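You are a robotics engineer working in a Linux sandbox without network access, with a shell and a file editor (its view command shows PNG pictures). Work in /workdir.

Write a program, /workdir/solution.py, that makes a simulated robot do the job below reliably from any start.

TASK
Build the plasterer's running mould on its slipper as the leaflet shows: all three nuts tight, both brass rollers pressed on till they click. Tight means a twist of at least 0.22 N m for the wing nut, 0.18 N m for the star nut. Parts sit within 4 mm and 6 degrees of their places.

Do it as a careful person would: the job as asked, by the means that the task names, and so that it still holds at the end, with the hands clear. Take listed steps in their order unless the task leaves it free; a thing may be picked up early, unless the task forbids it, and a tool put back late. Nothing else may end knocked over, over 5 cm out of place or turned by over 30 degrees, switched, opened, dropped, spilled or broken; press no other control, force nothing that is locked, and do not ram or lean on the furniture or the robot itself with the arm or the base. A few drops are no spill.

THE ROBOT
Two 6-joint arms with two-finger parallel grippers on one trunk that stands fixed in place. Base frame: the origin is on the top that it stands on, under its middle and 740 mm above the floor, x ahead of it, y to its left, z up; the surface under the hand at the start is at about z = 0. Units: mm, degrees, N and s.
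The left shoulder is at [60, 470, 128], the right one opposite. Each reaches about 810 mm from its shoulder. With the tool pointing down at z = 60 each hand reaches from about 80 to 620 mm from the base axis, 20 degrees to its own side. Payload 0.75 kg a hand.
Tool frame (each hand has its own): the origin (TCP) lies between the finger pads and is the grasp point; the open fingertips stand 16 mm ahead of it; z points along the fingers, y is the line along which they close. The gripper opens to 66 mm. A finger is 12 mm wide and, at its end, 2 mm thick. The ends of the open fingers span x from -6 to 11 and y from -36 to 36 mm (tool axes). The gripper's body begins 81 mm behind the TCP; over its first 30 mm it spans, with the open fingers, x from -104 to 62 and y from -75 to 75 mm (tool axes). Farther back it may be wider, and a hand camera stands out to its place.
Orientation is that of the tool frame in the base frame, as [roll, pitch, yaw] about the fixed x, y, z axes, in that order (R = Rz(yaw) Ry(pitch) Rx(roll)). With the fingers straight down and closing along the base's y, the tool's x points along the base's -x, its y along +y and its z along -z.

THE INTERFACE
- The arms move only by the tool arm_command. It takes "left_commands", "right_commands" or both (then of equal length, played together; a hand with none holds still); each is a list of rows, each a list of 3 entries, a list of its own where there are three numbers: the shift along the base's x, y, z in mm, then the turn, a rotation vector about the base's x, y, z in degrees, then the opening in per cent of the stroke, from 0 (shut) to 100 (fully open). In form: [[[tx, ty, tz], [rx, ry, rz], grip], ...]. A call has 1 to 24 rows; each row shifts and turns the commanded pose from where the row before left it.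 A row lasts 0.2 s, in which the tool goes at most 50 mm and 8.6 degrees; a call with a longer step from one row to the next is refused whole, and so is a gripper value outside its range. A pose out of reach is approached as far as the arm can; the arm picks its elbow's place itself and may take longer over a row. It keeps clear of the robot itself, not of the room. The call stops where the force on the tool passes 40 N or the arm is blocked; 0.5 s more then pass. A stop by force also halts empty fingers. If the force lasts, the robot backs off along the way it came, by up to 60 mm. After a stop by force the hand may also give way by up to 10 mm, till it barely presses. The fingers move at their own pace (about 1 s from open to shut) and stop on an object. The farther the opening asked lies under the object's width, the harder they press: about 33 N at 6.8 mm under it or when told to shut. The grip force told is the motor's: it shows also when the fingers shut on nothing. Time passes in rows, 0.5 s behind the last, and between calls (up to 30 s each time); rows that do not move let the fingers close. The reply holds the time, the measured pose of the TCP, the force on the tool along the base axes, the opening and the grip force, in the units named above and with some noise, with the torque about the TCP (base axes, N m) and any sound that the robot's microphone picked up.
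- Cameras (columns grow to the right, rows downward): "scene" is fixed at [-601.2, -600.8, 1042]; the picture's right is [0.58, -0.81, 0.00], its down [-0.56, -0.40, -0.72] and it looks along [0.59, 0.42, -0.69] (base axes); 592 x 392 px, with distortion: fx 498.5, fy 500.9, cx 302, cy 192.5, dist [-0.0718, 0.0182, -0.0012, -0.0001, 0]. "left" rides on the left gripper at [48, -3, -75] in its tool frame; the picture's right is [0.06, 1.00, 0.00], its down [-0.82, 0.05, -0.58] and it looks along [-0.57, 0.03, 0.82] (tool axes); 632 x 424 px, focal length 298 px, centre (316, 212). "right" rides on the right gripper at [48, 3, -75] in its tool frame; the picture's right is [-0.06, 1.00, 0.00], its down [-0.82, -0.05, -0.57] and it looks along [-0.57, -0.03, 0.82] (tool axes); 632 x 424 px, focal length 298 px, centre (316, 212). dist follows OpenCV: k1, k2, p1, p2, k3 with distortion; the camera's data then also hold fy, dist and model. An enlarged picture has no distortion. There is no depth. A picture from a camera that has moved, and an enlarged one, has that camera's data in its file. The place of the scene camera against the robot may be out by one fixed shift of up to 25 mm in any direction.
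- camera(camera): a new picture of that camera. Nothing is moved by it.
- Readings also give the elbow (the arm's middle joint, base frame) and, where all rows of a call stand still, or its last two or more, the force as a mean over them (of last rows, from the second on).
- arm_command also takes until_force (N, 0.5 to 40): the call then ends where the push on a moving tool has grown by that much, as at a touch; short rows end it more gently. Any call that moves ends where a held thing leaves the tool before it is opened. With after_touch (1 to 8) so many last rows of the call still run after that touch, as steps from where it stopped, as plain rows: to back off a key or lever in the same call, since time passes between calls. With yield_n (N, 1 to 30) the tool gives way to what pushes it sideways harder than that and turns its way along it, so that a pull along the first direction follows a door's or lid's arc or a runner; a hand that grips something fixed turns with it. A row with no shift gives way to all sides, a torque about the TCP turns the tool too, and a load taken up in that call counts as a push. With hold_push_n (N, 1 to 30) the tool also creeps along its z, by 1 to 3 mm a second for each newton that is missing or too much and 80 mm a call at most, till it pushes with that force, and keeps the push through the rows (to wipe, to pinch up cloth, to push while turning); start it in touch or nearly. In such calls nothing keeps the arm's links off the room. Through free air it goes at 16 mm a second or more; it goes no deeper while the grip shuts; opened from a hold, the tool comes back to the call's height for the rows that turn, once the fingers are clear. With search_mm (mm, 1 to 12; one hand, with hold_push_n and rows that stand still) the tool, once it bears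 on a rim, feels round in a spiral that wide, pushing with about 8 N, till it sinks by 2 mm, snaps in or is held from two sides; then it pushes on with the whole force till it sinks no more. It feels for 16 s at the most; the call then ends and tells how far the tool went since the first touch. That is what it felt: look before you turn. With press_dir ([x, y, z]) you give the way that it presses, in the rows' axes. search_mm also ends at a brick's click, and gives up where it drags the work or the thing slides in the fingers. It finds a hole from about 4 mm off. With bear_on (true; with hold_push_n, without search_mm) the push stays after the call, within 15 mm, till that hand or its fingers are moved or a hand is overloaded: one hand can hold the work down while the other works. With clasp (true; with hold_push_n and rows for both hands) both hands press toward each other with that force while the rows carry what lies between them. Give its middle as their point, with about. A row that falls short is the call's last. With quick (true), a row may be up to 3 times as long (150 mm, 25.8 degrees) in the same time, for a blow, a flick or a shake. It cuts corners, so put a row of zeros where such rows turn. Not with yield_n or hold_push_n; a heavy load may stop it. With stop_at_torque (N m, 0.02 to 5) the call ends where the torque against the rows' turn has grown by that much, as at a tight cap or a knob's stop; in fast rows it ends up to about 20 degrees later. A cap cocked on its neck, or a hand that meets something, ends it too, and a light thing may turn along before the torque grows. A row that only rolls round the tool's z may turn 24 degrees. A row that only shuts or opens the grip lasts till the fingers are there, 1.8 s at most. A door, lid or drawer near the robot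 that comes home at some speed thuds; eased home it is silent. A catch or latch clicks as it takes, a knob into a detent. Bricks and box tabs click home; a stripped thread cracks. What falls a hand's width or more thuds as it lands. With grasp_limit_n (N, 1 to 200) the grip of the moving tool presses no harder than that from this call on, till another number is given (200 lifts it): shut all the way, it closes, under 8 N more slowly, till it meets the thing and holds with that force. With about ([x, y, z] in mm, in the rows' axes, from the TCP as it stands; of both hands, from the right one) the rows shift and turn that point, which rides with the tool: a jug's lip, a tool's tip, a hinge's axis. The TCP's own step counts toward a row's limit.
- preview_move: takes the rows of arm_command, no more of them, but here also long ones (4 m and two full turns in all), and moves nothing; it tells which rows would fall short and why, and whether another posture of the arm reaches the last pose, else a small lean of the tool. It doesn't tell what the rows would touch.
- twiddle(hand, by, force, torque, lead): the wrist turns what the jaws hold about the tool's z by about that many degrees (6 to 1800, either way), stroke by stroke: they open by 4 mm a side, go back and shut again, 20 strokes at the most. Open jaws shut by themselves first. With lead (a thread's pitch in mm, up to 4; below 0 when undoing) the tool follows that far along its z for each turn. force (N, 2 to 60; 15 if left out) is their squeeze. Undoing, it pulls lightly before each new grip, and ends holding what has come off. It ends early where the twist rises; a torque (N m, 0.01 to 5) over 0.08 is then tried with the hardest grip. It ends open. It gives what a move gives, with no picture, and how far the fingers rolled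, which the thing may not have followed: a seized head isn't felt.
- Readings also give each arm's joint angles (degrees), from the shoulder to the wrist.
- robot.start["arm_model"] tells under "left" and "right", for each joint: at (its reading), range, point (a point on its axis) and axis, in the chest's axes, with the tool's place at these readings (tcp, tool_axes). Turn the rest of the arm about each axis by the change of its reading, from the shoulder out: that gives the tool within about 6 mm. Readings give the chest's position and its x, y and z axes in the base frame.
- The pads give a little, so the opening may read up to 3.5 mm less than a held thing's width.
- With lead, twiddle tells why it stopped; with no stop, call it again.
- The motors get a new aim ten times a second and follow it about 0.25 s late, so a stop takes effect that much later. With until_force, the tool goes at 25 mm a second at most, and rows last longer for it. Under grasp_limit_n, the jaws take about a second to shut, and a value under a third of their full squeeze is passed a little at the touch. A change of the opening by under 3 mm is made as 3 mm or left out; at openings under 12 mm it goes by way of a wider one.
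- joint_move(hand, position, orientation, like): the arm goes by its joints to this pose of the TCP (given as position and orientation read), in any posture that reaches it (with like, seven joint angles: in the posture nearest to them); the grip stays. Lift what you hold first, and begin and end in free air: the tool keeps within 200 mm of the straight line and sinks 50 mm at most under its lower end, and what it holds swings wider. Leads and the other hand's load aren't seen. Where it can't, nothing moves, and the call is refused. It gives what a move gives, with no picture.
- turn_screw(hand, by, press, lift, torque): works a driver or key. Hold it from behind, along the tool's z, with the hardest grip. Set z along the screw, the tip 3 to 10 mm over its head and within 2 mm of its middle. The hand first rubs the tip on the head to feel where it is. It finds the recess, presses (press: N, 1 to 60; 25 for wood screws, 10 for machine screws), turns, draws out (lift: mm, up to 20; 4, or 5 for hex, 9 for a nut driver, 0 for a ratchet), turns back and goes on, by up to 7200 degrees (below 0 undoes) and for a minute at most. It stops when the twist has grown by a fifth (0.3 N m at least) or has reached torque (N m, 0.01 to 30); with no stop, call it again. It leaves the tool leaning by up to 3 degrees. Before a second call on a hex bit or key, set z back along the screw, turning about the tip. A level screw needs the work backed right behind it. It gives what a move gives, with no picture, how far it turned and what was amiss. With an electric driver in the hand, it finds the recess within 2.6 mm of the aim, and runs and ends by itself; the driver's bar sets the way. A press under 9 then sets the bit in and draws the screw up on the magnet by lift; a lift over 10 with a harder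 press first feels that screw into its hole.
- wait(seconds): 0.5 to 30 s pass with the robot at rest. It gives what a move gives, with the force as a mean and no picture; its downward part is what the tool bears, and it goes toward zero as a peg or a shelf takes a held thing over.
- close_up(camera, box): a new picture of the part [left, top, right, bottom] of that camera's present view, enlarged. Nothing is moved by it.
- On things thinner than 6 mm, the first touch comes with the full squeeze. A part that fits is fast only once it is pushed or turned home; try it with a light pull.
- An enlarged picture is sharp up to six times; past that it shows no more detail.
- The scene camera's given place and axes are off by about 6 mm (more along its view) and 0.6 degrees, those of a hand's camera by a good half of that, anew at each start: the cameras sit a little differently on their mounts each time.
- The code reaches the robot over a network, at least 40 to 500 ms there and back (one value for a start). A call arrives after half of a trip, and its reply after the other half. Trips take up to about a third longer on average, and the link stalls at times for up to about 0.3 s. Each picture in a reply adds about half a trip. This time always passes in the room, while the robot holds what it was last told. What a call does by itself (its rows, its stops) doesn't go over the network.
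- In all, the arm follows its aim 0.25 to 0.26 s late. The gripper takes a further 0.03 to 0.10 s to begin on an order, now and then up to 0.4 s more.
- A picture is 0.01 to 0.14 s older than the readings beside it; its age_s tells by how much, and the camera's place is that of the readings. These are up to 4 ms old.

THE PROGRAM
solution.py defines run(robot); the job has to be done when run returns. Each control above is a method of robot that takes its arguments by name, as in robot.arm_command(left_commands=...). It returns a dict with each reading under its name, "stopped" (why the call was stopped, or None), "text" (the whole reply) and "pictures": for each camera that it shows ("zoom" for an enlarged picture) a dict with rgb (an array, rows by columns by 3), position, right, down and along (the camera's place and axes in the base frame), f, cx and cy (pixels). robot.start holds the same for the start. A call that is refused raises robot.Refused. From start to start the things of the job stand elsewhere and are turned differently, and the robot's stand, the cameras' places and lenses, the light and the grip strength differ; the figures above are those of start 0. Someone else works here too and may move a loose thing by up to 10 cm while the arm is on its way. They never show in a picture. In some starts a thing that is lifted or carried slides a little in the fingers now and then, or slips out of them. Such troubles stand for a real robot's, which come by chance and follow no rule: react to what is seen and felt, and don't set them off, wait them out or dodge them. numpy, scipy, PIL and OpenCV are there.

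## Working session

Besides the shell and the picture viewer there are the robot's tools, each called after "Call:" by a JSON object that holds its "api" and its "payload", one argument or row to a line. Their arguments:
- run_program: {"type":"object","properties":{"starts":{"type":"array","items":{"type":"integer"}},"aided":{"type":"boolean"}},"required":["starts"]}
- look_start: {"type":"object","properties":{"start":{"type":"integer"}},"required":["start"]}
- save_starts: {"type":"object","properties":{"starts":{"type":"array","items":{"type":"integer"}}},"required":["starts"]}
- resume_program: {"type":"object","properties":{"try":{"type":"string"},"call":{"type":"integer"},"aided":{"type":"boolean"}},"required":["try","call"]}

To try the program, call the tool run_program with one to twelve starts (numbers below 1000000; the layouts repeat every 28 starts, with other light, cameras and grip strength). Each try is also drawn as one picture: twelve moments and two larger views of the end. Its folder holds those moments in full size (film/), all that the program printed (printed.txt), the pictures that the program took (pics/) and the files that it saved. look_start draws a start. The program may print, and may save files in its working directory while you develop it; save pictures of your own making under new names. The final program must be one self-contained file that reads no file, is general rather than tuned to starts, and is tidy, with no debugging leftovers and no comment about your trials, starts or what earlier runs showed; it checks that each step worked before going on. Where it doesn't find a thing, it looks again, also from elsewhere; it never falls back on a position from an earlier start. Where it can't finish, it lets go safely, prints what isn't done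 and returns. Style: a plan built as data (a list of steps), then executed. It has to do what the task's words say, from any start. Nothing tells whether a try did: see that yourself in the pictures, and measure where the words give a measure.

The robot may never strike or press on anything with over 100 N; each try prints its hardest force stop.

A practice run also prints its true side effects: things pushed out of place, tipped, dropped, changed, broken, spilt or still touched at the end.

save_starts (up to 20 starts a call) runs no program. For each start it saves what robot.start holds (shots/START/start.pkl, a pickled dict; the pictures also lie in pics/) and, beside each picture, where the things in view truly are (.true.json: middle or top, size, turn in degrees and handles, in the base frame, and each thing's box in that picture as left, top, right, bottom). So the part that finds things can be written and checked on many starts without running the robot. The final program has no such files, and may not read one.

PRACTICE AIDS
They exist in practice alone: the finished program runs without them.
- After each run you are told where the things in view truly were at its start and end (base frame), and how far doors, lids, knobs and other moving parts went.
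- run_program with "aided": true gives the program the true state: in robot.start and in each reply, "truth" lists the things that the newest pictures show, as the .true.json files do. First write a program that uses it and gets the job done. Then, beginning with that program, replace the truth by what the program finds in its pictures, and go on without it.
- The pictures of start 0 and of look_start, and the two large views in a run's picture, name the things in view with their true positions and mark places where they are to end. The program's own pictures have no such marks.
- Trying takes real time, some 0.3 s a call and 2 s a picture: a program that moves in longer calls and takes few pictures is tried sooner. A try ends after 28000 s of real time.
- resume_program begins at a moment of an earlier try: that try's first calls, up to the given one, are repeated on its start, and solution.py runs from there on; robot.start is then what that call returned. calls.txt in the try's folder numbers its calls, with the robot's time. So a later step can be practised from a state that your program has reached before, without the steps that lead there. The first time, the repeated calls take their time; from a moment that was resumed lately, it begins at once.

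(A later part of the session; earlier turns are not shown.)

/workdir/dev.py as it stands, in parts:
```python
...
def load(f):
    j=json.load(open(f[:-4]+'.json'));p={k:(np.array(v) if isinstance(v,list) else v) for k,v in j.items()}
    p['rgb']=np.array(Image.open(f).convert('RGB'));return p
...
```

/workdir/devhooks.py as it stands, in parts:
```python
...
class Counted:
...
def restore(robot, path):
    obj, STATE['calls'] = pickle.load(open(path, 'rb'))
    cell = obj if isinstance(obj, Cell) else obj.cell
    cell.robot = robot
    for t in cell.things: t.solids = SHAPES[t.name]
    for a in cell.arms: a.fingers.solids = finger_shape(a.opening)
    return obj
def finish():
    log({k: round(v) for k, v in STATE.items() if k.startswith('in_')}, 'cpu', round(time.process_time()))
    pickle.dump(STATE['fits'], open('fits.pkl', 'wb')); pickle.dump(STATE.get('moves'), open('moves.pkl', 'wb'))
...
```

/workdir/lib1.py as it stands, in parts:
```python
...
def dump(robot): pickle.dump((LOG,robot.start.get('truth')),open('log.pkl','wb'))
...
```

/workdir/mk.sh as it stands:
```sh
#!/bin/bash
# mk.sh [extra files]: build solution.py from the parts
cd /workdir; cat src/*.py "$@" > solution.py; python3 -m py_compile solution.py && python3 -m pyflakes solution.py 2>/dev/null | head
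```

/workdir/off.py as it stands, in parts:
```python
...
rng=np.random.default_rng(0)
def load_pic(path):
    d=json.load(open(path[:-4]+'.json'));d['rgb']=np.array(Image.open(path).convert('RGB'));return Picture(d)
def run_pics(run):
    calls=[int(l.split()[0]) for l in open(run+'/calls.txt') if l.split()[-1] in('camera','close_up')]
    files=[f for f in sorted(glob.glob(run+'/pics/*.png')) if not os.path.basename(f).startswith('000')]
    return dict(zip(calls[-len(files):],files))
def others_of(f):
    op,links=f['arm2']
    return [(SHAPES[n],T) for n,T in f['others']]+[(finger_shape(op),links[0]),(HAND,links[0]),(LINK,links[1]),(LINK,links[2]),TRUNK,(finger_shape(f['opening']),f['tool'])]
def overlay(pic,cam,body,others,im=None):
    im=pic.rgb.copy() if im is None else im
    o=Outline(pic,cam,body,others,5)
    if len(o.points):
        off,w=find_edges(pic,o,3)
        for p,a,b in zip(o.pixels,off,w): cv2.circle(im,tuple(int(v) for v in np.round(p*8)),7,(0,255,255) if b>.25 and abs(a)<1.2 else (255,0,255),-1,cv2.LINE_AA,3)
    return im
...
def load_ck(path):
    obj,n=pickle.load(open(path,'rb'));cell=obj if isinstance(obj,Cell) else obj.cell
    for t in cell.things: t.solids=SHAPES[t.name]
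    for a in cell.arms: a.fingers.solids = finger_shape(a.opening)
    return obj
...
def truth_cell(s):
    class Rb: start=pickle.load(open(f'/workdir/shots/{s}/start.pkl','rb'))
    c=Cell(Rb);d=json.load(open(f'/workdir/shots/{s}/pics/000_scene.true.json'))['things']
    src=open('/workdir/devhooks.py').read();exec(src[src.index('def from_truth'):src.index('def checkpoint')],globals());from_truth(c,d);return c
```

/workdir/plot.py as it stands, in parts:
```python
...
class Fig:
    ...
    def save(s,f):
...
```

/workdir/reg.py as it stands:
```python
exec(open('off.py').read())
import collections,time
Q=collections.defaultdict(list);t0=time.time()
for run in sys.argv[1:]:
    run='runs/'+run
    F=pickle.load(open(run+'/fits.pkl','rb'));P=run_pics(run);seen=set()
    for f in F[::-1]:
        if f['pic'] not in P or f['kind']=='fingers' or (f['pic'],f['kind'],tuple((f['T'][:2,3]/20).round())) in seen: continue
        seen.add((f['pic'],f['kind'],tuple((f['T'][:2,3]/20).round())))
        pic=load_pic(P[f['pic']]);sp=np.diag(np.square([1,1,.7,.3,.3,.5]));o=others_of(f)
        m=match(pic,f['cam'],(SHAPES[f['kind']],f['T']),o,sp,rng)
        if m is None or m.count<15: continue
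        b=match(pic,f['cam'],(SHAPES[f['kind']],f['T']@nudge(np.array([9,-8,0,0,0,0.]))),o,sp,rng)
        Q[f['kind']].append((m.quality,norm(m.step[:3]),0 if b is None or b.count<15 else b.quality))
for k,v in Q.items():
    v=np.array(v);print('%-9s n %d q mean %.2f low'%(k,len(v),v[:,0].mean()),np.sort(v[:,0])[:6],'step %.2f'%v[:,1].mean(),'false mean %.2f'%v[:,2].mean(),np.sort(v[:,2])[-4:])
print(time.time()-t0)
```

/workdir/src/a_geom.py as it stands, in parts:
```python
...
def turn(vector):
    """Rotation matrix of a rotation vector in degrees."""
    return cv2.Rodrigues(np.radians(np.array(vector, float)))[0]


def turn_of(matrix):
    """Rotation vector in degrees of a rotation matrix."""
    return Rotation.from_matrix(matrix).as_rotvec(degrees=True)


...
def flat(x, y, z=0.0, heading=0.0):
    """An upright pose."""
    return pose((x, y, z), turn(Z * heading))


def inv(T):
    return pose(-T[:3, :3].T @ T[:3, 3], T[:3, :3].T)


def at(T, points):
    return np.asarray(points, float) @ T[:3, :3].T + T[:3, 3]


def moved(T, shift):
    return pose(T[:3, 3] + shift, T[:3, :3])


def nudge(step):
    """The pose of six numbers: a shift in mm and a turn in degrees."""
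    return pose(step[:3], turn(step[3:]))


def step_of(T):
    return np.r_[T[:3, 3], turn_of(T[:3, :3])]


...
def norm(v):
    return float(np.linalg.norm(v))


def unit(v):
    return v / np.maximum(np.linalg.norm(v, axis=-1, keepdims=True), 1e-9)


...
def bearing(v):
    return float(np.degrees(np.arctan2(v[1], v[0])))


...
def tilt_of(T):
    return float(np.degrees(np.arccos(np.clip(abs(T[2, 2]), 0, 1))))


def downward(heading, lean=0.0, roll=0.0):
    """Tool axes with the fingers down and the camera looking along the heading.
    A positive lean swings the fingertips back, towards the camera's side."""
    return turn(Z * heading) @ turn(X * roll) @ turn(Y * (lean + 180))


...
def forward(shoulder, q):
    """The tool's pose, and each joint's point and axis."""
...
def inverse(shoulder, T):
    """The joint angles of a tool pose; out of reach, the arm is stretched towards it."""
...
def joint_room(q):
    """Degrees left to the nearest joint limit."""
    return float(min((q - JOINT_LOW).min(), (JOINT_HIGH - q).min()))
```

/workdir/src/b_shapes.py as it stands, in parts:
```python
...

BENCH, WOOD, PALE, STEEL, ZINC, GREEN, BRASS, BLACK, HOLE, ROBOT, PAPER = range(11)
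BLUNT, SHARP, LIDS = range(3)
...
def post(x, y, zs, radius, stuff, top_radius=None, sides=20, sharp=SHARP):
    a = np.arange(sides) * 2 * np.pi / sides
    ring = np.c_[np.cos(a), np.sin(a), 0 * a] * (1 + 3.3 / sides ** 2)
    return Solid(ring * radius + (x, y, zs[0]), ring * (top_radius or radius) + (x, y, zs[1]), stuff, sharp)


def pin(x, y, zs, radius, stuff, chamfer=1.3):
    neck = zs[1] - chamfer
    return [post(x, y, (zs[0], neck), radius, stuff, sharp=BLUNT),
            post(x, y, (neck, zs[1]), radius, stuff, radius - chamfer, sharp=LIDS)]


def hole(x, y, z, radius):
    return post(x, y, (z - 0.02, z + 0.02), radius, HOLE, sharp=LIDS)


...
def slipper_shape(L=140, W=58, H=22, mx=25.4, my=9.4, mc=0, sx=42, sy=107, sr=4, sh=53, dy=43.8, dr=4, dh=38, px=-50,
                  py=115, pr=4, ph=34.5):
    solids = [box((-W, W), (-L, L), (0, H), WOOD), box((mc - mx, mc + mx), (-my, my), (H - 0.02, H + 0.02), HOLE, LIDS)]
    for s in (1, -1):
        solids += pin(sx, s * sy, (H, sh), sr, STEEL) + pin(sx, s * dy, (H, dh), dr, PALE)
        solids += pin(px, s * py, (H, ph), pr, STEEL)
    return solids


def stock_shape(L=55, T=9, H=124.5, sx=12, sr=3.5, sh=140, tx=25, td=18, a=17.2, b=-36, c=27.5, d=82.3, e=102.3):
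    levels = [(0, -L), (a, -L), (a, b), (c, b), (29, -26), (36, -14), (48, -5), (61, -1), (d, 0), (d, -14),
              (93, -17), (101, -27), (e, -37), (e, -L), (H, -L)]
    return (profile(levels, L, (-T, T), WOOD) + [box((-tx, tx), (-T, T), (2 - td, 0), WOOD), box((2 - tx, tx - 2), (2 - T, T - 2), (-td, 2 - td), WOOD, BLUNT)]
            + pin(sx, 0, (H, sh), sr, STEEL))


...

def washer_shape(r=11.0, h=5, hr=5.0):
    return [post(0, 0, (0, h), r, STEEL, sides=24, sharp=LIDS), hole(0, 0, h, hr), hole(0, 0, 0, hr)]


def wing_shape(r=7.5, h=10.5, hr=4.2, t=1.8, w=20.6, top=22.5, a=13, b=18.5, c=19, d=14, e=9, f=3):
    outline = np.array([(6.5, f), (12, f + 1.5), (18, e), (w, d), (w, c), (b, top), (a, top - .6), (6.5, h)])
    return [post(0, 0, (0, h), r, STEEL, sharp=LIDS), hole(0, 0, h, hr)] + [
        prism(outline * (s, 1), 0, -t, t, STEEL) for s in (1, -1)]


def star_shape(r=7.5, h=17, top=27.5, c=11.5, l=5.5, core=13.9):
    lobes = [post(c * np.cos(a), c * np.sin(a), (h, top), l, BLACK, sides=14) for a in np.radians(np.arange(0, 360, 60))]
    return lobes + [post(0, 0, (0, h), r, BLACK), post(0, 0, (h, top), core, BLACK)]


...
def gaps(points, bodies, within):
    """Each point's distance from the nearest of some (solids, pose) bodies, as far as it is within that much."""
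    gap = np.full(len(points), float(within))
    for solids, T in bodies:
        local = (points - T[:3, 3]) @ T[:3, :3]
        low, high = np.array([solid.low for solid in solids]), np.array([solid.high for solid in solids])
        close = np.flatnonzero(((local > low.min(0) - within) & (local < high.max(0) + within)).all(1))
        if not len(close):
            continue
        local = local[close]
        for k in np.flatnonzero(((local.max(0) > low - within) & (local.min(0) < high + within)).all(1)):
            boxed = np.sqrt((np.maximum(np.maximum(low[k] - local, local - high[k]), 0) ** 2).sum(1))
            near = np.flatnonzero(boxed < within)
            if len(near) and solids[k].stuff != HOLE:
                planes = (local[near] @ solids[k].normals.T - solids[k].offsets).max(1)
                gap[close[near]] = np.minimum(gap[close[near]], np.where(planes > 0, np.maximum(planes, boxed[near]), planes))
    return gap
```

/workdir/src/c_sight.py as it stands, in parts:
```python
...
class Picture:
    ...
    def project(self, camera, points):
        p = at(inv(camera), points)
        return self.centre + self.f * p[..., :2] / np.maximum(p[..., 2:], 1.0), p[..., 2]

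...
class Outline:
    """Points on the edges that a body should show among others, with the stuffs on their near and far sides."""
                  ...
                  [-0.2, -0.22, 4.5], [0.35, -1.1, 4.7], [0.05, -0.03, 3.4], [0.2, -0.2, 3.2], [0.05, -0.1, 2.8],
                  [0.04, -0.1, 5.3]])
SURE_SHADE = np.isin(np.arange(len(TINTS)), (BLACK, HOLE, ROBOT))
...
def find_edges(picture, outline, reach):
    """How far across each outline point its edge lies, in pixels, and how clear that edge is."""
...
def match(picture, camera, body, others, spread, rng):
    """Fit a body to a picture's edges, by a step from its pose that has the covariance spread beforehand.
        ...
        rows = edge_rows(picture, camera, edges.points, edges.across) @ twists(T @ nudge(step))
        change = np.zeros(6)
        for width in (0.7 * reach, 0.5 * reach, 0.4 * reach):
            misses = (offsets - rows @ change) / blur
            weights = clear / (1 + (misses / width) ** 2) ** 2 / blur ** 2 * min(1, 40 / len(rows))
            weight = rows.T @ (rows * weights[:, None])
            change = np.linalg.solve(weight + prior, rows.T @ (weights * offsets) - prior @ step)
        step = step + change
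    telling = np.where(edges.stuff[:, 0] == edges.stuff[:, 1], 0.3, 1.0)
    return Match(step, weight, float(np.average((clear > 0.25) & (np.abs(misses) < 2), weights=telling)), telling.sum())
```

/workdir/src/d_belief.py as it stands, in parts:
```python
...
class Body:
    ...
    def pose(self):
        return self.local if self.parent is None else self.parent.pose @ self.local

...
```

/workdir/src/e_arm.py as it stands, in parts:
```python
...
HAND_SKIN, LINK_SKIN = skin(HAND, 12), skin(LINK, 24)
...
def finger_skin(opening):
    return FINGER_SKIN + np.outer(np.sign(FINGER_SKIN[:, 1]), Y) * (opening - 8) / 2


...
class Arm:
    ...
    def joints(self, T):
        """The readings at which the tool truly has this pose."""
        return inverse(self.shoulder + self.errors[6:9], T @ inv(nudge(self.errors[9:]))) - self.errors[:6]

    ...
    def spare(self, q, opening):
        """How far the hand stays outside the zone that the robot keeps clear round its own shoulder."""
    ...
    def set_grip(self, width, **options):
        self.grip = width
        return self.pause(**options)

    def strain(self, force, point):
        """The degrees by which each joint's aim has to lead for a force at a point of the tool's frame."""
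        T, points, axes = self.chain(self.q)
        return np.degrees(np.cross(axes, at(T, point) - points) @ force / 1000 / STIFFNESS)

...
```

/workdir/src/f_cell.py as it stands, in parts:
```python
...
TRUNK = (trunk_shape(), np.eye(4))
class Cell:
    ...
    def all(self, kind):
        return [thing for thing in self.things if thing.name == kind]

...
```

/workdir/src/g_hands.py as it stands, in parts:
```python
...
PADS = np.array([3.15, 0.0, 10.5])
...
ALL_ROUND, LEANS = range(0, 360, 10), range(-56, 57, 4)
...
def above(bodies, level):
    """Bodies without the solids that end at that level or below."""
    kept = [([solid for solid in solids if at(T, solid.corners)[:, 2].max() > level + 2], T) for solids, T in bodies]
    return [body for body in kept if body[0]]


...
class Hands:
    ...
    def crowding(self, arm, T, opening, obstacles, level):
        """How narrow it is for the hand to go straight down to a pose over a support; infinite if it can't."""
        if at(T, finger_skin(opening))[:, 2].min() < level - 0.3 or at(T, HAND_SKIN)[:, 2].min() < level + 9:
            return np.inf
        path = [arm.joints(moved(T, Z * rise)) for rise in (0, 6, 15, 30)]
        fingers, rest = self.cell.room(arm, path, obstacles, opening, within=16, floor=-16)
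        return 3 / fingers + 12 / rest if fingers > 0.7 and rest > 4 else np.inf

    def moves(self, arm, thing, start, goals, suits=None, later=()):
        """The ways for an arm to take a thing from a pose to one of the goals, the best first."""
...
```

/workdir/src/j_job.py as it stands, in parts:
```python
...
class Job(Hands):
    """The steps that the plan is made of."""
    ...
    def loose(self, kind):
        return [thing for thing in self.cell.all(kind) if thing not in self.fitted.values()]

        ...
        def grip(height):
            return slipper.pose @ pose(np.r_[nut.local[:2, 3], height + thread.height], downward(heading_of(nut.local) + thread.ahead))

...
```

View /workdir/v/a.png

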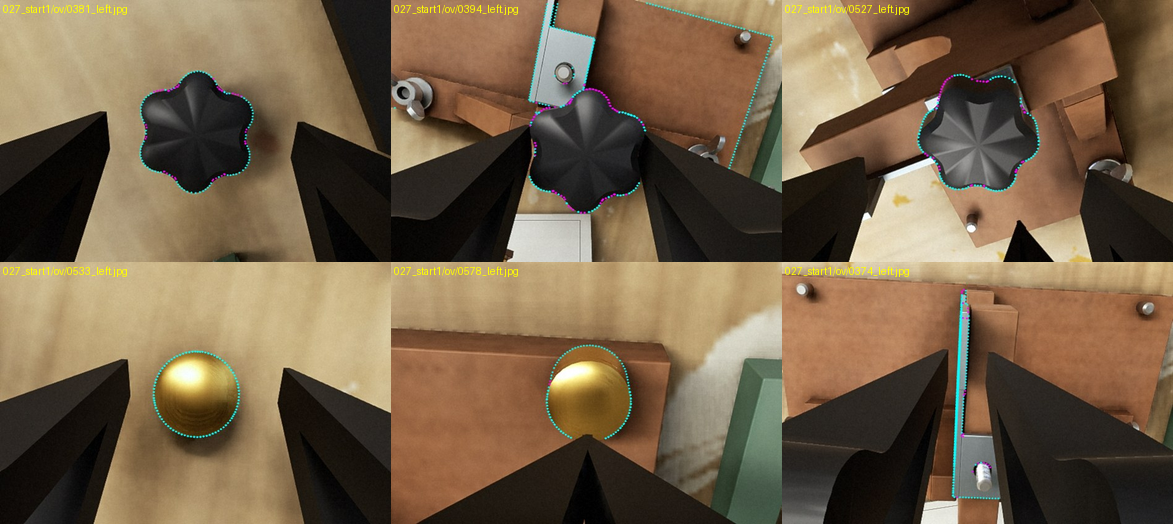

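```bash
cd /workdir && python3 - <<'P'
s=open('src/b_shapes.py').read()
s=s.replace("BENCH, WOOD, PALE, STEEL, ZINC, GREEN, BRASS, BLACK, HOLE, ROBOT, PAPER = range(11)","BENCH, WOOD, PALE, STEEL, ZINC, GREEN, BRASS, BLACK, HOLE, ROBOT, PAPER, GLINT = range(12)")
s=s.replace('''def pin(x, y, zs, radius, stuff, chamfer=1.3):
    neck = zs[1] - chamfer
    return [post(x, y, (zs[0], neck), radius, stuff, sharp=BLUNT),
            post(x, y, (neck, zs[1]), radius, stuff, radius - chamfer, sharp=LIDS)]


def hole(x, y, z, radius):
    return post(x, y, (z - 0.02, z + 0.02), radius, HOLE, sharp=LIDS)
''','''def disc(x, y, z, radius, stuff=HOLE):
    """A patch on a face: a dark hole, or bare metal that glints."""
    return post(x, y, (z - 0.02, z + 0.02), radius, stuff, sharp=LIDS)


def pin(x, y, zs, radius, stuff, chamfer=1.3):
    neck = zs[1] - chamfer
    return [post(x, y, (zs[0], neck), radius, stuff, sharp=BLUNT),
            post(x, y, (neck, zs[1]), radius, stuff, radius - chamfer, sharp=BLUNT),
            disc(x, y, zs[1], radius - chamfer, GLINT if stuff == STEEL else stuff)]
''')
s=s.replace("pin(sx, s * sy, (H, sh), sr, STEEL)","pin(sx, s * sy, (H, sh), sr, STEEL, 0.95)").replace("sr=3.5, sh=140","sr=3.0, sh=140").replace("pin(sx, 0, (H, sh), sr, STEEL))","pin(sx, 0, (H, sh), sr, STEEL, 0.9))")
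s=s.replace("hole(0, 0, h, hr), hole(0, 0, 0, hr)]","disc(0, 0, h, hr, GLINT), disc(0, 0, 0, hr, GLINT)]").replace("hole(0, 0, h, hr)]","disc(0, 0, h, hr, GLINT)]").replace("hole(","disc(")
s=s.replace("solids[k].stuff != HOLE","solids[k].stuff not in (HOLE, GLINT)").replace("washer_shape(r=11.0","washer_shape(r=11.25")
open('src/b_shapes.py','w').write(s)
s=open('src/c_sight.py').read()
s=s.replace("[0.04, -0.1, 5.3]])","[0.04, -0.1, 5.3], [0.03, -0.05, 4.8]])")
s=s.replace("np.where(edges.stuff[:, 0] == edges.stuff[:, 1], 0.3, 1.0)","np.where((edges.stuff[:, 0] == edges.stuff[:, 1]) | (edges.stuff == GLINT).any(1), 0.3, 1.0)")
open('src/c_sight.py','w').write(s)
P
cat > sf.py <<'P'
# sf.py kind fn 'params' runs... : coordinate search on shape parameters
exec(open('off.py').read())
import inspect
kind,fn,names=sys.argv[1],globals()[sys.argv[2]],sys.argv[3].split()
par={k:v.default for k,v in inspect.signature(fn).parameters.items()};D=[]
for run in sys.argv[4:]:
    run='runs/'+run;F=pickle.load(open(run+'/fits.pkl','rb'));P=run_pics(run);seen=set()
    for f in F[::-1]:
        if f['kind']==kind and f['pic'] in P and f['pic'] not in seen and f['q']>.45:
            seen.add(f['pic']);pic=load_pic(P[f['pic']])
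            if pic.f/norm(f['T'][:3,3]-f['cam'][:3,3])>2.5: D.append((f,pic,others_of(f)))
D=D[::max(1,len(D)//12)]
def score(par,show=False):
    sh=fn(**par);out=[];zs=[];ims=[]
    for f,pic,o in D:
        m=match(pic,f['cam'],(sh,f['T']),o,np.diag(np.square([.3,.3,.3,.2,.2,.3]))+np.outer(*[np.r_[unit(at(inv(f['T']),f['cam'][:3,3]))*1.0,0,0,0]]*2),np.random.default_rng(0))
        if m is None: continue
        T=f['T']@nudge(m.step);e=Outline(pic,f['cam'],(sh,T),o,3);off,w=find_edges(pic,e,5);sc=pic.f/np.median(e.depth)
        out.append((np.mean(np.minimum(w,.6)/.6*np.exp(-(off/sc/.3)**2)),m.quality,m.step[2]))
        if show:
            c=pic.project(f['cam'],at(T,np.mean([s.middle for s in sh],0)))[0];k=5/sc;ims.append(cv2.warpAffine(overlay(pic,f['cam'],(sh,T),o),np.array([[k,0,125-k*c[0]],[0,k,125-k*c[1]]]),(250,250)))
    if show: ims=(ims+[0*ims[0]]*10)[:10];Image.fromarray(np.vstack([np.hstack(ims[:5]),np.hstack(ims[5:])])).save('v/a.png')
    return np.mean(out,0)
best=score(par);print(len(D),best)
for d in (.8,.4,.2):
    for n in names:
        for sg in (1,-1):
            for _ in range(3):
                p={**par,n:round(par[n]+sg*d,2)};s=score(p)
                if s[0]>best[0]+.002: best,par=s,p
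                else: break
    print(best,{n:par[n] for n in names},flush=True)
score(par,True)
P
python3 sf.py "star nut" star_shape "l c core h top" 027_start1 & python3 sf.py "wing nut" wing_shape "r h hr t w top a b c d e f" 027_start1 024_start2 020_start2; wait
```

```text
15 [ 0.68  0.79 -0.01]
[ 0.69  0.78 -0.05] {'l': 5.5, 'c': 11.5, 'core': 14.7, 'h': 17.8, 'top': 27.5}
15 [0.68 0.83 0.29]
[0.71 0.84 0.34] {'r': 7.5, 'h': 11.3, 'hr': 4.2, 't': 1.8, 'w': 20.6, 'top': 22.5, 'a': 13, 'b': 18.5, 'c': 18.2, 'd': 14, 'e': 9, 'f': 3}
[ 0.73  0.88 -2.31] {'l': 5.9, 'c': 11.5, 'core': 14.7, 'h': 17.4, 'top': 27.5}
[0.72 0.85 0.36] {'r': 7.5, 'h': 11.3, 'hr': 4.2, 't': 1.8, 'w': 20.6, 'top': 22.5, 'a': 13, 'b': 18.5, 'c': 18.2, 'd': 14.4, 'e': 9, 'f': 3}
[ 0.73  0.88 -2.31] {'l': 5.9, 'c': 11.5, 'core': 14.7, 'h': 17.4, 'top': 27.5}
[0.72 0.85 0.36] {'r': 7.5, 'h': 11.3, 'hr': 4.2, 't': 1.8, 'w': 20.6, 'top': 22.5, 'a': 13, 'b': 18.5, 'c': 18.2, 'd': 14.4, 'e': 9, 'f': 3}
```

View /workdir/v/a.png

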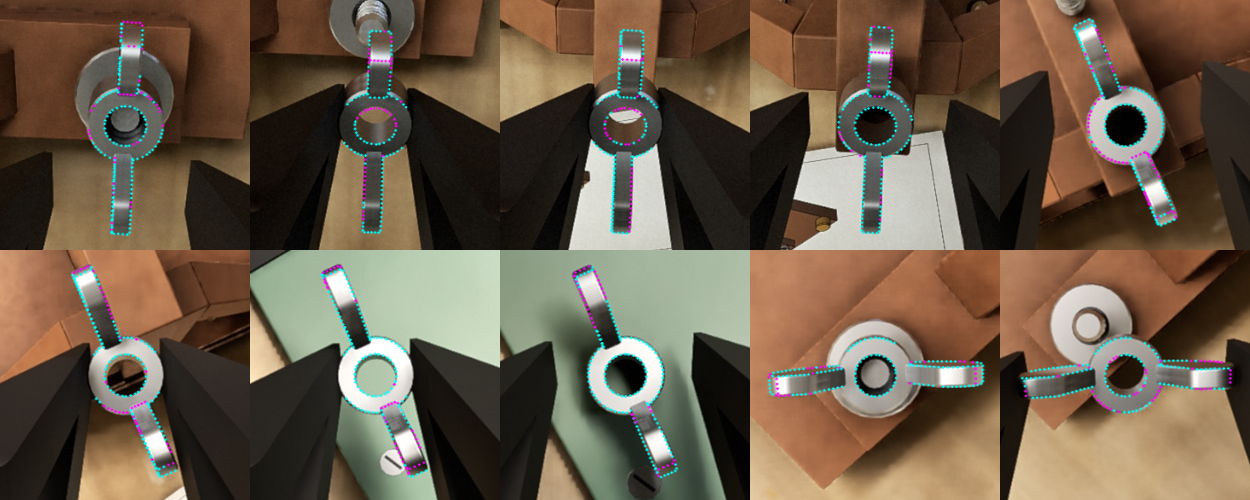

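```bash
cd /workdir && sed -i 's/def wing_shape(r=7.5, h=10.5/def wing_shape(r=7.5, h=11.2/; s/c=19, d=14, e=9/c=18.2, d=14.4, e=9/; s/h=17, top=27.5, c=11.5, l=5.5, core=13.9/h=17.4, top=27.5, c=11.25, l=5.75, core=14.35/' src/b_shapes.py && python3 reg.py 027_start1 & cd /workdir; cat > t7.py <<'P'
exec(open('off.py').read())
J=load_ck('runs/027_start9/ck_0193.pkl');c=J.cell;L,R=c.arms
t=J.loose('washer')[0];print(step_of(t.pose))
for name,goals in (('top',[J.slipper.pose@flat(42,0,146.5,a) for a in ALL_ROUND]),('bench',[flat(280,-260,0,a) for a in ALL_ROUND])):
  for m in J.moves(R,t,t.pose,goals):
    T=t.pose@m.grip.pose;print(name,'%.2f'%m.cost,'head %d lean %d'%(bearing(T[:3,1])-90,tilt_of(T)),m.opening,'spare %.1f'%R.spare(R.joints(T),m.opening),R.joints(T))
P
python3 t7.py; wait
```

```text
[  12. -340.   18.    0.    0.    0.]
top 4.51 head 30 lean 35 35.5 spare 0.7 [ 74.24  -7.18 149.84  24.93  66.19  26.49]
top 4.53 head 30 lean 40 30.5 spare 3.4 [ 72.11  -3.72 148.73  25.92  68.27  23.45]
top 4.71 head 20 lean 31 30.5 spare -1.6 [ 72.73 -13.4  153.71  26.7   62.43  33.76]
top 4.80 head 30 lean 44 30.5 spare 3.8 [ 70.24  -0.21 147.58  26.72  70.34  20.76]
top 4.85 head -150 lean 40 30.5 spare 2.7 [  72.94   -5.25  149.24   26.33   68.97 -155.61]
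top 5.00 head 20 lean 35 30.5 spare -2.3 [ 69.82  -9.98 152.88  28.13  64.41  29.6 ]
top 5.02 head -160 lean 32 30.5 spare -1.5 [  74.06  -14.87  154.08   27.15   63.01 -144.85]
top 5.15 head -150 lean 36 30.5 spare 2.3 [  75.21   -8.68  150.33   25.34   66.85 -152.48]
top 5.16 head -150 lean 44 35.5 spare 0.8 [  70.96   -1.75  148.11   27.11   71.08 -158.39]
top 5.19 head -160 lean 36 30.5 spare -2.1 [  70.98  -11.51  153.28   28.58   65.07 -149.14]
top 5.41 head 20 lean 40 30.5 spare -2.9 [ 67.27  -6.42 151.98  29.27  66.38  25.91]
top 5.58 head -160 lean 40 30.5 spare -2.7 [  68.28   -8.    152.4    29.71   67.1  -152.94]
top 5.90 head 20 lean 44 30.5 spare -3.5 [ 65.06  -2.78 151.02  30.17  68.33  22.64]
top 6.04 head -160 lean 44 30.5 spare -3.3 [  65.92   -4.38  151.47   30.6    69.1  -156.32]
top 6.60 head -160 lean 48 30.5 spare -3.9 [  63.88   -0.69  150.48   31.28   71.07 -159.33]
bench 4.38 head 30 lean 35 35.5 spare 0.7 [ 74.24  -7.18 149.84  24.93  66.19  26.49]
bench 4.38 head 30 lean 40 30.5 spare 3.4 [ 72.11  -3.72 148.73  25.92  68.27  23.45]
bench 4.58 head 20 lean 31 30.5 spare -1.6 [ 72.73 -13.4  153.71  26.7   62.43  33.76]
bench 4.63 head 30 lean 44 30.5 spare 3.8 [ 70.24  -0.21 147.58  26.72  70.34  20.76]
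bench 4.86 head 20 lean 35 30.5 spare -2.3 [ 69.82  -9.98 152.88  28.13  64.41  29.6 ]
bench 4.87 head -150 lean 40 30.5 spare 2.7 [  72.94   -5.25  149.24   26.33   68.97 -155.61]
bench 5.05 head -160 lean 32 30.5 spare -1.5 [  74.06  -14.87  154.08   27.15   63.01 -144.85]
bench 5.17 head -150 lean 44 35.5 spare 0.8 [  70.96   -1.75  148.11   27.11   71.08 -158.39]
bench 5.18 head -150 lean 36 30.5 spare 2.3 [  75.21   -8.68  150.33   25.34   66.85 -152.48]
bench 5.22 head -160 lean 36 30.5 spare -2.1 [  70.98  -11.51  153.28   28.58   65.07 -149.14]
bench 5.26 head 20 lean 40 30.5 spare -2.9 [ 67.27  -6.42 151.98  29.27  66.38  25.91]
bench 5.60 head -160 lean 40 30.5 spare -2.7 [  68.28   -8.    152.4    29.71   67.1  -152.94]
bench 5.72 head 20 lean 44 30.5 spare -3.5 [ 65.06  -2.78 151.02  30.17  68.33  22.64]
bench 6.05 head -160 lean 44 30.5 spare -3.3 [  65.92   -4.38  151.47   30.6    69.1  -156.32]
bench 6.60 head -160 lean 48 30.5 spare -3.9 [  63.88   -0.69  150.48   31.28   71.07 -159.33]
roller    n 13 q mean 0.96 low [0.9  0.9  0.92 0.95 0.95 0.95] step 0.02 false mean 0.15 [0.16 0.24 0.24 0.31]
slipper   n 75 q mean 0.95 low [0.8  0.82 0.84 0.85 0.87 0.87] step 0.17 false mean 0.14 [0.52 0.53 0.55 0.63]
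stock     n 33 q mean 0.87 low [0.55 0.59 0.64 0.69 0.72 0.72] step 0.41 false mean 0.23 [0.47 0.57 0.57 0.73]
star nut  n 21 q mean 0.89 low [0.64 0.7  0.77 0.85 0.87 0.87] step 0.36 false mean 0.17 [0.21 0.23 0.29 0.31]
template  n 14 q mean 0.96 low [0.88 0.92 0.93 0.93 0.95 0.95] step 0.09 false mean 0.14 [0.16 0.18 0.5  0.53]
wing nut  n 31 q mean 0.87 low [0.64 0.68 0.74 0.77 0.79 0.82] step 0.34 false mean 0.13 [0.24 0.25 0.26 0.35]
washer    n 36 q mean 0.91 low [0.71 0.77 0.77 0.79 0.81 0.82] step 1.45 false mean 0.14 [0.24 0.25 0.26 0.47]
brace     n 54 q mean 0.84 low [0.57 0.59 0.72 0.72 0.72 0.72] step 0.20 false mean 0.12 [0.37 0.41 0.42 0.45]
tray      n 6 q mean 0.85 low [0.31 0.92 0.92 0.98 0.99 0.99] step 0.08 false mean 0.10 [0.01 0.01 0.16 0.42]
hanger    n 1 q mean 0.54 low [0.54] step 0.12 false mean 0.16 [0.16]
socket    n 1 q mean 0.72 low [0.72] step 0.10 false mean 0.22 [0.22]
147.25512886047363
```

```bash
cd /workdir && cat > t7.py <<'P'
exec(open('off.py').read())
import collections
def cands(J,t,rolls=(-20,-10,0,10,20)):
    c=J.cell;R=c.right;obst=[b.shape for b in c.things if b.known and b is not t]+[TRUNK];out=[]
    for roll in rolls:
        for head in range(0,360,10):
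            for lean in range(-60,61,5):
                axes=downward(head,lean)@turn(X*roll)
                T=t.pose@pose(Z*2.5-axes@PADS,axes)
                low=at(T,finger_skin(22))[:,2].min()
                T=moved(T,Z*max(8.4-low,0))
                if at(inv(t.pose),at(T,finger_skin(22)))[:,2].min()>2.5 or J.strain(R,T)==np.inf: continue
                cr=J.crowding(R,T,28,above(obst,8),8)
                if cr<np.inf: out.append((roll,head,lean,J.strain(R,T),cr,R.spare(R.joints(T),28),T))
    return out
if __name__=='__main__':
  for s in (9,3,4,5,0,11,10,7,12):
    c=truth_cell(s);J=Job(c);J.slipper.local=flat(208,-5)
    for t in c.all('brace'): t.known=False
    for t in c.all('washer'):
        if not t.known or (t.pose[2,3]<9 and t.pose[1,3]>-315) or (t.pose[2,3]>17 and t.pose[1,3]>-315): continue
        o=cands(J,t);print(s,step_of(t.pose)[:3],'tilt %d'%tilt_of(t.pose))
        for roll in (-20,-10,0,10,20):
            v=sorted([x for x in o if x[0]==roll],key=lambda x:-min(x[5],12)+x[4])
            print('   ',roll,len(v),' | '.join('h%d l%d s%.1f c%.1f sp%.0f'%x[1:6] for x in v[:3]),flush=True)
P
python3 t7.py
```

```text
9 [  12. -340.   18.] tilt 0
    -20 11 h190 l-40 s0.7 c2.7 sp9 | h190 l-45 s0.4 c3.1 sp9 | h70 l40 s0.5 c4.5 sp9
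    -10 9 h200 l-40 s0.5 c2.2 sp6 | h50 l45 s0.2 c1.8 sp5 | h50 l40 s0.3 c1.9 sp2
    0 7 h40 l45 s0.4 c1.5 sp7 | h40 l40 s0.9 c1.3 sp6 | h30 l45 s0.2 c1.9 sp2
    10 8 h30 l45 s0.9 c1.3 sp10 | h20 l45 s0.2 c1.3 sp6 | h20 l40 s0.3 c1.4 sp6
    20 5 h10 l40 s0.4 c1.4 sp9 | h0 l30 s0.9 c1.8 sp2 | h0 l35 s0.3 c1.8 sp2
3 [  26.68 -340.     13.38] tilt 32
    -20 7 h190 l0 s0.5 c1.7 sp3 | h190 l-5 s0.3 c1.8 sp3 | h190 l-10 s0.3 c1.9 sp3
    -10 0 
    0 0 
    10 0 
    20 4 h10 l0 s0.3 c1.7 sp3 | h10 l5 s0.2 c2.7 sp3 | h20 l0 s0.6 c3.0 sp0
4 [  25.61 -340.91   13.43] tilt 34
    -20 10 h190 l5 s0.9 c2.3 sp-1 | h190 l0 s0.4 c2.3 sp-0 | h180 l-5 s0.3 c2.1 sp-1
    -10 0 
    0 0 
    10 0 
    20 8 h10 l-5 s0.4 c2.2 sp-1 | h10 l0 s0.2 c2.3 sp-0 | h10 l5 s0.2 c2.4 sp-0
5 [  14.78 -324.27   13.36] tilt 30
    -20 0 
    -10 0 
    0 0 
    10 0 
    20 0 
0 [  14.74 -273.7    13.38] tilt 31
    -20 4 h110 l5 s0.7 c1.5 sp5 | h120 l0 s0.7 c2.1 sp5 | h120 l-5 s0.5 c3.0 sp-1
    -10 0 
    0 0 
    10 0 
    20 0 
0 [  12. -340.   18.] tilt 0
    -20 11 h190 l-40 s0.7 c1.4 sp9 | h190 l-45 s0.4 c1.6 sp9 | h70 l40 s0.5 c2.7 sp9
    -10 12 h200 l-50 s0.4 c1.3 sp6 | h200 l-45 s0.4 c1.3 sp6 | h200 l-40 s0.5 c1.4 sp6
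    0 9 h40 l45 s0.4 c1.2 sp7 | h40 l40 s0.9 c1.3 sp6 | h210 l-50 s0.4 c1.5 sp2
    10 9 h30 l45 s0.9 c1.3 sp10 | h20 l45 s0.2 c1.3 sp6 | h20 l40 s0.3 c1.4 sp6
    20 5 h10 l40 s0.4 c1.6 sp9 | h0 l30 s0.9 c1.8 sp2 | h0 l35 s0.3 c1.8 sp2
11 [  12.   -273.53   13.48] tilt 36
    -20 0 
    -10 0 
    0 0 
    10 0 
    20 0 
11 [  27. -326.    8.] tilt 0
    -20 0 
    -10 17 h190 l-35 s0.3 c1.4 sp12 | h190 l-30 s0.5 c1.4 sp12 | h200 l-35 s0.6 c1.4 sp15
    0 16 h220 l-35 s1.2 c1.7 sp13 | h220 l-40 s0.5 c2.7 sp15 | h30 l40 s0.2 c2.7 sp12
    10 15 h10 l30 s0.3 c1.4 sp12 | h20 l35 s0.3 c1.5 sp16 | h20 l40 s0.2 c1.7 sp17
    20 0 
10 [  12. -318.    8.] tilt 0
    -20 0 
    -10 2 h210 l-50 s1.0 c3.7 sp31 | h50 l35 s1.0 c4.0 sp19
    0 0 
    10 0 
    20 0 
7 [  12. -340.   18.] tilt 0
    -20 11 h190 l-40 s0.7 c1.4 sp9 | h190 l-45 s0.4 c1.5 sp9 | h70 l40 s0.5 c3.0 sp9
    -10 13 h210 l-50 s0.6 c2.9 sp10 | h200 l-50 s0.4 c1.5 sp6 | h200 l-45 s0.4 c1.4 sp6
    0 11 h40 l45 s0.4 c1.2 sp7 | h40 l40 s0.9 c1.3 sp6 | h220 l-45 s0.7 c1.7 sp5
    10 9 h30 l45 s0.9 c1.3 sp10 | h20 l45 s0.2 c1.3 sp6 | h20 l40 s0.3 c1.4 sp6
    20 5 h10 l40 s0.4 c1.4 sp9 | h0 l30 s0.9 c1.8 sp2 | h0 l35 s0.3 c1.8 sp2
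12 [  12. -340.   18.] tilt 0
    -20 10 h190 l-40 s0.7 c2.5 sp9 | h190 l-45 s0.4 c3.3 sp9 | h70 l35 s0.6 c2.4 sp5
    -10 8 h200 l-40 s0.5 c2.2 sp6 | h50 l45 s0.2 c2.0 sp5 | h50 l40 s0.3 c2.0 sp2
    0 7 h40 l45 s0.4 c1.7 sp7 | h40 l40 s0.9 c1.6 sp6 | h30 l40 s0.2 c2.2 sp1
    10 8 h30 l45 s0.9 c1.5 sp10 | h20 l40 s0.3 c1.4 sp6 | h20 l45 s0.2 c1.6 sp6
    20 5 h10 l40 s0.4 c1.4 sp9 | h0 l30 s0.9 c1.8 sp2 | h0 l35 s0.3 c1.8 sp2
```

```bash
cd /workdir && cat > exp4.py <<'P'
def run(robot):
    robot=Counted(robot);J=restore(robot,'/workdir/runs/027_start9/ck_0193.pkl');c=J.cell;L,R=c.arms
    R.set_grip(28);R.errors[:]=0;out=[];rng=np.random.default_rng(1)
    def ok(T):
        poses=[forward(R.shoulder,a)[0] for a in np.linspace(R.aim,inverse(R.shoulder,T),5)]
        rows=[[[float(v) for v in B[:3,3]-A[:3,3]],[float(v) for v in turn_of(B[:3,:3]@A[:3,:3].T)],42.] for A,B in zip(poses,poses[1:])]
        return "4" not in robot.r.preview_move(right_commands=rows)["text"].split("(")[0]
    while len(out)<90:
        axes=downward(rng.uniform(0,360),rng.uniform(-55,55))@turn(X*rng.uniform(-22,22))
        p=np.array([12,-340,20.5]) if len(out)%3 else np.array([rng.uniform(8,30),rng.uniform(-342,-315),12])
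        T=pose(p-axes@PADS,axes);q=inverse(R.shoulder,T)
        if joint_room(q)<1 or at(T,HAND_SKIN)[:,2].min()<17 or not -6<R.spare(q,28)<16: continue
        u=unit((R.shoulder-T[:3,3])*(1,1,0));u=unit(u-np.array([np.sin(np.radians(q[0])),-np.cos(np.radians(q[0])),0])*(u@np.array([np.sin(np.radians(q[0])),-np.cos(np.radians(q[0])),0]))*0)
        lo,hi=-16,16
        if joint_room(inverse(R.shoulder,moved(T,u*lo)))<.1: continue
        for k in range(5):
            m=(lo+hi)/2
            if ok(moved(T,u*m)): lo=m
            else: hi=m
        out.append((T,u,(lo+hi)/2,R.spare(q,28)));pickle.dump(out,open('prev.pkl','wb'))
    finish()
P
./mk.sh devhooks.py exp4.py
```

```text
(no output)
```

Call:
{"api": "resume_program", "payload": {
  "try": "027_start9",
  "call": 193,
  "aided": true
}}

```text
start 9: the program ran to its end; ended at 391 s after 451 calls; force stops 0; side effects: none; picture: runs/028_start9/film.png
truly, at the start (base frame, mm): mould slipper middle [137.0, -26.0, 27.0], turned -85.0 degrees; mould stock middle [215.0, 195.0, 83.0], turned -90.0 degrees; zinc template middle [161.0, 314.0, 89.0], turned -90.0 degrees; mould brace middle [144.0, -322.0, 48.0], turned -105.0 degrees; thick washer middle [47.0, -266.0, 11.0], turned -88.0 degrees; mould brace middle [226.0, -350.0, 48.0], turned -113.0 degrees; thick washer middle [12.0, -340.0, 21.0], turned -90.0 degrees; wing nut middle [82.0, -261.0, 20.0], turned -85.0 degrees; guide roller middle [31.0, 179.0, 9.0], turned -90.0 degrees; wing nut middle [65.0, -330.0, 20.0], turned -74.0 degrees; guide roller middle [127.0, 255.0, 9.0], turned -113.0 degrees; star nut middle [5.0, 329.0, 15.0], turned -76.0 degrees; masking tape roll middle [510.0, 450.0, 18.0], turned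 -90.0 degrees; leaflet middle [475.0, 11.0, 133.0], turned -85.0 degrees
truly, at the end (base frame, mm): mould slipper middle [202.0, -3.0, 27.0], turned -89.0 degrees; mould stock middle [202.0, -3.0, 83.0], turned -89.0 degrees; zinc template middle [161.0, 314.0, 89.0], turned -90.0 degrees; mould brace middle [244.0, -69.0, 70.0], turned -89.0 degrees; thick washer middle [245.0, -109.0, 37.0], turned 172.0 degrees; mould brace middle [242.0, 64.0, 70.0], turned 91.0 degrees; thick washer middle [12.0, -340.0, 21.0], turned -90.0 degrees; wing nut middle [82.0, -261.0, 20.0], turned -85.0 degrees; guide roller middle [31.0, 179.0, 9.0], turned -90.0 degrees; wing nut middle [65.0, -330.0, 20.0], turned -74.0 degrees; guide roller middle [127.0, 255.0, 9.0], turned -113.0 degrees; star nut middle [5.0, 329.0, 15.0], turned -76.0 degrees; leaflet middle [475.0, 11.0, 133.0], turned -85.0 degrees; masking tape roll middle [510.0, 450.0, 18.0], turned -90.0 degrees
```

```bash
cd /workdir && cat > t8.py <<'P'
exec(open('off.py').read())
D=pickle.load(open('runs/028_start9/prev.pkl','rb'));sh=np.array([60,-470,128.])
R=load_ck('runs/027_start9/ck_0193.pkl').cell.right
for T,u,m,sp in sorted(D,key=lambda d:d[2]-d[3])[::2]:
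    B=moved(T,u*m);q=inverse(sh,B);P=np.vstack([finger_skin(28),HAND_SKIN]);W=at(B,P);out=np.linalg.norm(W[:,:2]-sh[:2],axis=1);e=np.hypot(out,1.33*(W[:,2]-47).clip(0));k=e.argmin()
    print('m %5.1f sp %5.1f at limit %5.1f'%(m,sp,e[k]-109),'pt',P[k].round(),'r %.0f z %.0f az %.0f'%(out[k],W[k,2],bearing(W[k]-sh)),'q',q.round())
P
python3 t8.py
```

```text
m -15.5 sp  -5.1 at limit   5.5 pt [-10.  75. -78.] r 103 z 85 az 72 q [  66.    2.  148.   33.   71. -163.]
m -15.5 sp  -6.0 at limit   4.6 pt [-20. -75. -78.] r 99 z 89 az 73 q [ 73.  -8. 151.  29.  63.  42.]
m -14.5 sp  -5.4 at limit   4.8 pt [ 10. -75. -78.] r 102 z 84 az 71 q [ 67.   1. 148.  32.  69.  18.]
m -11.5 sp  -2.9 at limit   5.1 pt [ 10. -75. -78.] r 100 z 89 az 72 q [ 68.  -1. 149.  31.  68.  21.]
m  -6.5 sp   1.9 at limit   8.2 pt [ -7.  36. -31.] r 116 z 62 az 100 q [  73.   -4.  149.   27.   68. -148.]
m  -9.5 sp  -1.7 at limit   7.0 pt [-20.  75. -78.] r 101 z 90 az 70 q [  66.    4.  147.   31.   73. -167.]
m  -7.5 sp   0.2 at limit   7.4 pt [ 18. -38. -35.] r 113 z 68 az 102 q [ 73.  -6. 150.  27.  65.  31.]
m  -9.5 sp  -2.5 at limit   4.4 pt [ 10.  75. -78.] r 107 z 75 az 68 q [  66.    5.  147.   32.   70. -152.]
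m  -5.5 sp   1.5 at limit   5.4 pt [-20.  75. -78.] r 100 z 89 az 71 q [  66.    4.  147.   30.   69. -162.]
m  -7.5 sp  -1.0 at limit   4.8 pt [-10. -75. -78.] r 107 z 76 az 65 q [ 60.   3. 148.  32.  67.  32.]
m  -2.5 sp   3.7 at limit   5.5 pt [-10.  75. -78.] r 104 z 84 az 69 q [  63.    2.  148.   32.   67. -159.]
m  -4.5 sp   1.6 at limit   6.0 pt [ 14. -38. -35.] r 113 z 64 az 98 q [ 70.  -1. 149.  28.  69.  28.]
m  -8.5 sp  -2.5 at limit   5.1 pt [ 30. -75. -78.] r 96 z 94 az 71 q [ 67.   2. 148.  30.  70.  12.]
m  -4.5 sp   1.2 at limit   3.9 pt [-83.  24. -96.] r 69 z 114 az 93 q [ 74. -19. 157.  28.  51. 167.]
m -10.5 sp  -4.9 at limit   3.1 pt [-10. -75. -78.] r 100 z 85 az 75 q [ 71.  -6. 151.  30.  60.  40.]
m   2.5 sp   7.9 at limit   5.5 pt [ -2.  32. -23.] r 114 z 54 az 99 q [  72.    2.  146.   25.   73. -145.]
m  -0.5 sp   4.9 at limit   5.3 pt [  1. -36. -31.] r 114 z 56 az 95 q [ 71.  -0. 148.  26.  70.  35.]
m  -2.5 sp   2.4 at limit   4.8 pt [-17.  34. -27.] r 112 z 61 az 99 q [  68.    5.  146.   29.   74. -162.]
m  -2.5 sp   2.2 at limit   4.7 pt [ -3. -38. -35.] r 113 z 58 az 94 q [ 71.  -3. 149.  27.  68.  39.]
m   6.5 sp  11.2 at limit   4.9 pt [-20.  38. -35.] r 112 z 61 az 93 q [  67.    1.  148.   27.   69. -160.]
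m   4.5 sp   8.8 at limit   4.3 pt [  5. -34. -27.] r 113 z 51 az 93 q [ 69.   2. 147.  23.  68.  41.]
m  -0.5 sp   3.7 at limit   4.1 pt [-30.  75. -78.] r 94 z 94 az 73 q [  68.   -1.  149.   29.   66. -164.]
m   1.5 sp   5.7 at limit   4.2 pt [-16.  32. -23.] r 112 z 59 az 100 q [  73.    3.  146.   25.   74. -159.]
m   4.5 sp   8.4 at limit   4.0 pt [  9.  32. -23.] r 113 z 49 az 96 q [  72.    2.  146.   25.   73. -140.]
m   0.5 sp   4.3 at limit   3.8 pt [-16.  32. -23.] r 112 z 57 az 99 q [  72.    3.  146.   26.   74. -164.]
m  -4.5 sp  -0.8 at limit   2.1 pt [ 30.  75. -78.] r 100 z 83 az 65 q [  70.   -4.  150.   29.   68. -141.]
m   4.5 sp   8.1 at limit   3.6 pt [ 15. -31. -19.] r 112 z 54 az 101 q [ 72.   4. 145.  24.  73.  27.]
m  -3.5 sp  -0.1 at limit   3.2 pt [ 27. -41. -43.] r 107 z 73 az 95 q [ 71.  -2. 148.  27.  68.  16.]
m  -1.5 sp   1.8 at limit   2.8 pt [ 30.  75. -78.] r 104 z 78 az 62 q [  67.    1.  148.   29.   72. -144.]
m  -3.5 sp  -0.6 at limit   1.8 pt [ 30.  75. -78.] r 96 z 88 az 67 q [  72.   -6.  151.   28.   67. -136.]
m   7.5 sp  10.0 at limit   3.0 pt [  9.  38. -35.] r 112 z 52 az 88 q [  67.    0.  148.   26.   68. -138.]
m   1.5 sp   3.5 at limit   2.0 pt [ 17. -34. -27.] r 110 z 56 az 97 q [ 70.   2. 147.  26.  71.  15.]
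m  -1.5 sp   0.2 at limit   1.6 pt [-22. -39. -39.] r 111 z 51 az 85 q [ 68.  -1. 149.  28.  69.  42.]
m  13.5 sp  14.8 at limit   2.6 pt [ 23. -39. -39.] r 109 z 66 az 95 q [ 70.  -5. 150.  24.  63.  30.]
m   6.5 sp   7.7 at limit   1.3 pt [-15.  31. -19.] r 110 z 51 az 97 q [  72.    8.  143.   24.   78. -170.]
m  -4.5 sp  -3.7 at limit  -0.8 pt [ 30.  75. -78.] r 94 z 87 az 67 q [  70.   -6.  151.   29.   67. -137.]
m  -3.5 sp  -3.5 at limit  -1.3 pt [ 30.  75. -78.] r 93 z 88 az 67 q [  69.   -4.  150.   29.   68. -135.]
m  -4.5 sp  -4.8 at limit  -1.9 pt [ 30.  75. -78.] r 95 z 85 az 66 q [  66.    0.  149.   31.   71. -137.]
m   1.5 sp  -0.0 at limit  -1.5 pt [ 27.  41. -43.] r 105 z 64 az 89 q [  74.  -12.  153.   24.   58. -104.]
m  15.5 sp  13.1 at limit  -1.3 pt [ 27. -41. -43.] r 107 z 57 az 80 q [ 71.   0. 148.  22.  68.  -6.]
m   1.5 sp  -1.4 at limit  -2.8 pt [ 27. -41. -43.] r 104 z 65 az 89 q [ 68.   2. 148.  28.  71.   0.]
m   5.5 sp   2.1 at limit  -3.0 pt [ 27. -41. -43.] r 104 z 63 az 86 q [ 71.  -1. 148.  25.  70.  -5.]
m   2.5 sp  -1.6 at limit  -3.9 pt [ 27. -41. -43.] r 103 z 63 az 87 q [ 68.   1. 148.  28.  70.  -3.]
m   5.5 sp   0.6 at limit  -3.4 pt [ 30. -75. -78.] r 95 z 82 az 66 q [ 71.  -7. 152.  27.  61.   4.]
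m  14.5 sp   9.3 at limit  -2.7 pt [-24. -41. -43.] r 105 z 58 az 83 q [ 71.  -7. 151.  23.  63.  60.]
```

```bash
cd /workdir && cat > t8.py <<'P'
exec(open('off.py').read())
from scipy.optimize import least_squares
D=pickle.load(open('runs/028_start9/prev.pkl','rb'));sh=np.array([60,-470,128.])
S=pickle.load(open('self.pkl','rb'));print(type(S),len(S),S[0] if isinstance(S,list) else None)
B=[(moved(T,u*m),m) for T,u,m,sp in D if abs(m)<15]
def model(p,T,op=28):
    R,z0,z1=p[:3]
    def caps(a,b,r):
        P=at(T,np.linspace(a,b,12));return (np.hypot(np.linalg.norm(P[:,:2]-sh[:2],axis=1),P[:,2]-np.clip(P[:,2],0,z1))-r).min()
    d=[]
    for s in(1,-1):
        d.append(caps((p[3],s*(op/2+p[4]),p[5]),(p[6],s*(op/2+p[7]),p[8]),p[9]))
    d.append(caps((p[10],p[11],p[12]),(p[10],-p[11],p[12]),p[13]))
    d.append(caps((p[14],0,p[15]),(p[14],0,p[15]),p[16]))
    return min(d)-R,int(np.argmin(d))
p0=np.array([85,0,47, 3,0,10,3,8,-40,30, 0,60,-92,40,-85,-112,40.])
best=None
for k in range(8):
    r=least_squares(lambda p:np.r_[[model(p,T)[0] for T,m in B],(p-p0)*.02],p0+rng.normal(size=17)*6*(k>0),loss='soft_l1')
    if best is None or r.cost<best.cost: best=r
print(best.x.round(1));res=np.array([model(best.x,T) for T,m in B]);print(np.sort(res[:,0]).round(1),np.bincount(res[:,1].astype(int)))
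P
python3 t8.py
```

```text
<class 'tuple'> 3 None
[  93.2    0.9    0.2    0.8   36.8  -12.3   44.    32.8  -31.2   10.4    1.3   53.4  -71.7   49.6  -89.4 -101.6   56. ]
[-4.8 -3.2 -3.1 -2.5 -2.3 -1.9 -1.7 -1.6 -1.6 -1.4 -1.4 -1.2 -1.1 -1.1 -1.  -1.  -1.  -0.9 -0.9 -0.8 -0.7 -0.7 -0.7 -0.7 -0.6 -0.5 -0.5 -0.5 -0.4 -0.4 -0.4 -0.4 -0.4 -0.4 -0.3 -0.3 -0.3 -0.3 -0.2
 -0.2 -0.2 -0.2 -0.1 -0.1 -0.1 -0.  -0.  -0.   0.   0.   0.   0.1  0.1  0.1  0.2  0.3  0.3  0.4  0.7  0.7  0.7  0.8  0.9  0.9  1.   1.1  1.2  1.2  1.2  1.3  1.4  1.4  1.5  1.5  1.6  1.6  1.7  1.7
  1.7  1.8  1.8  2.1  2.2  2.5  3.2  5.4  5.6] [16 17 53  1]
```

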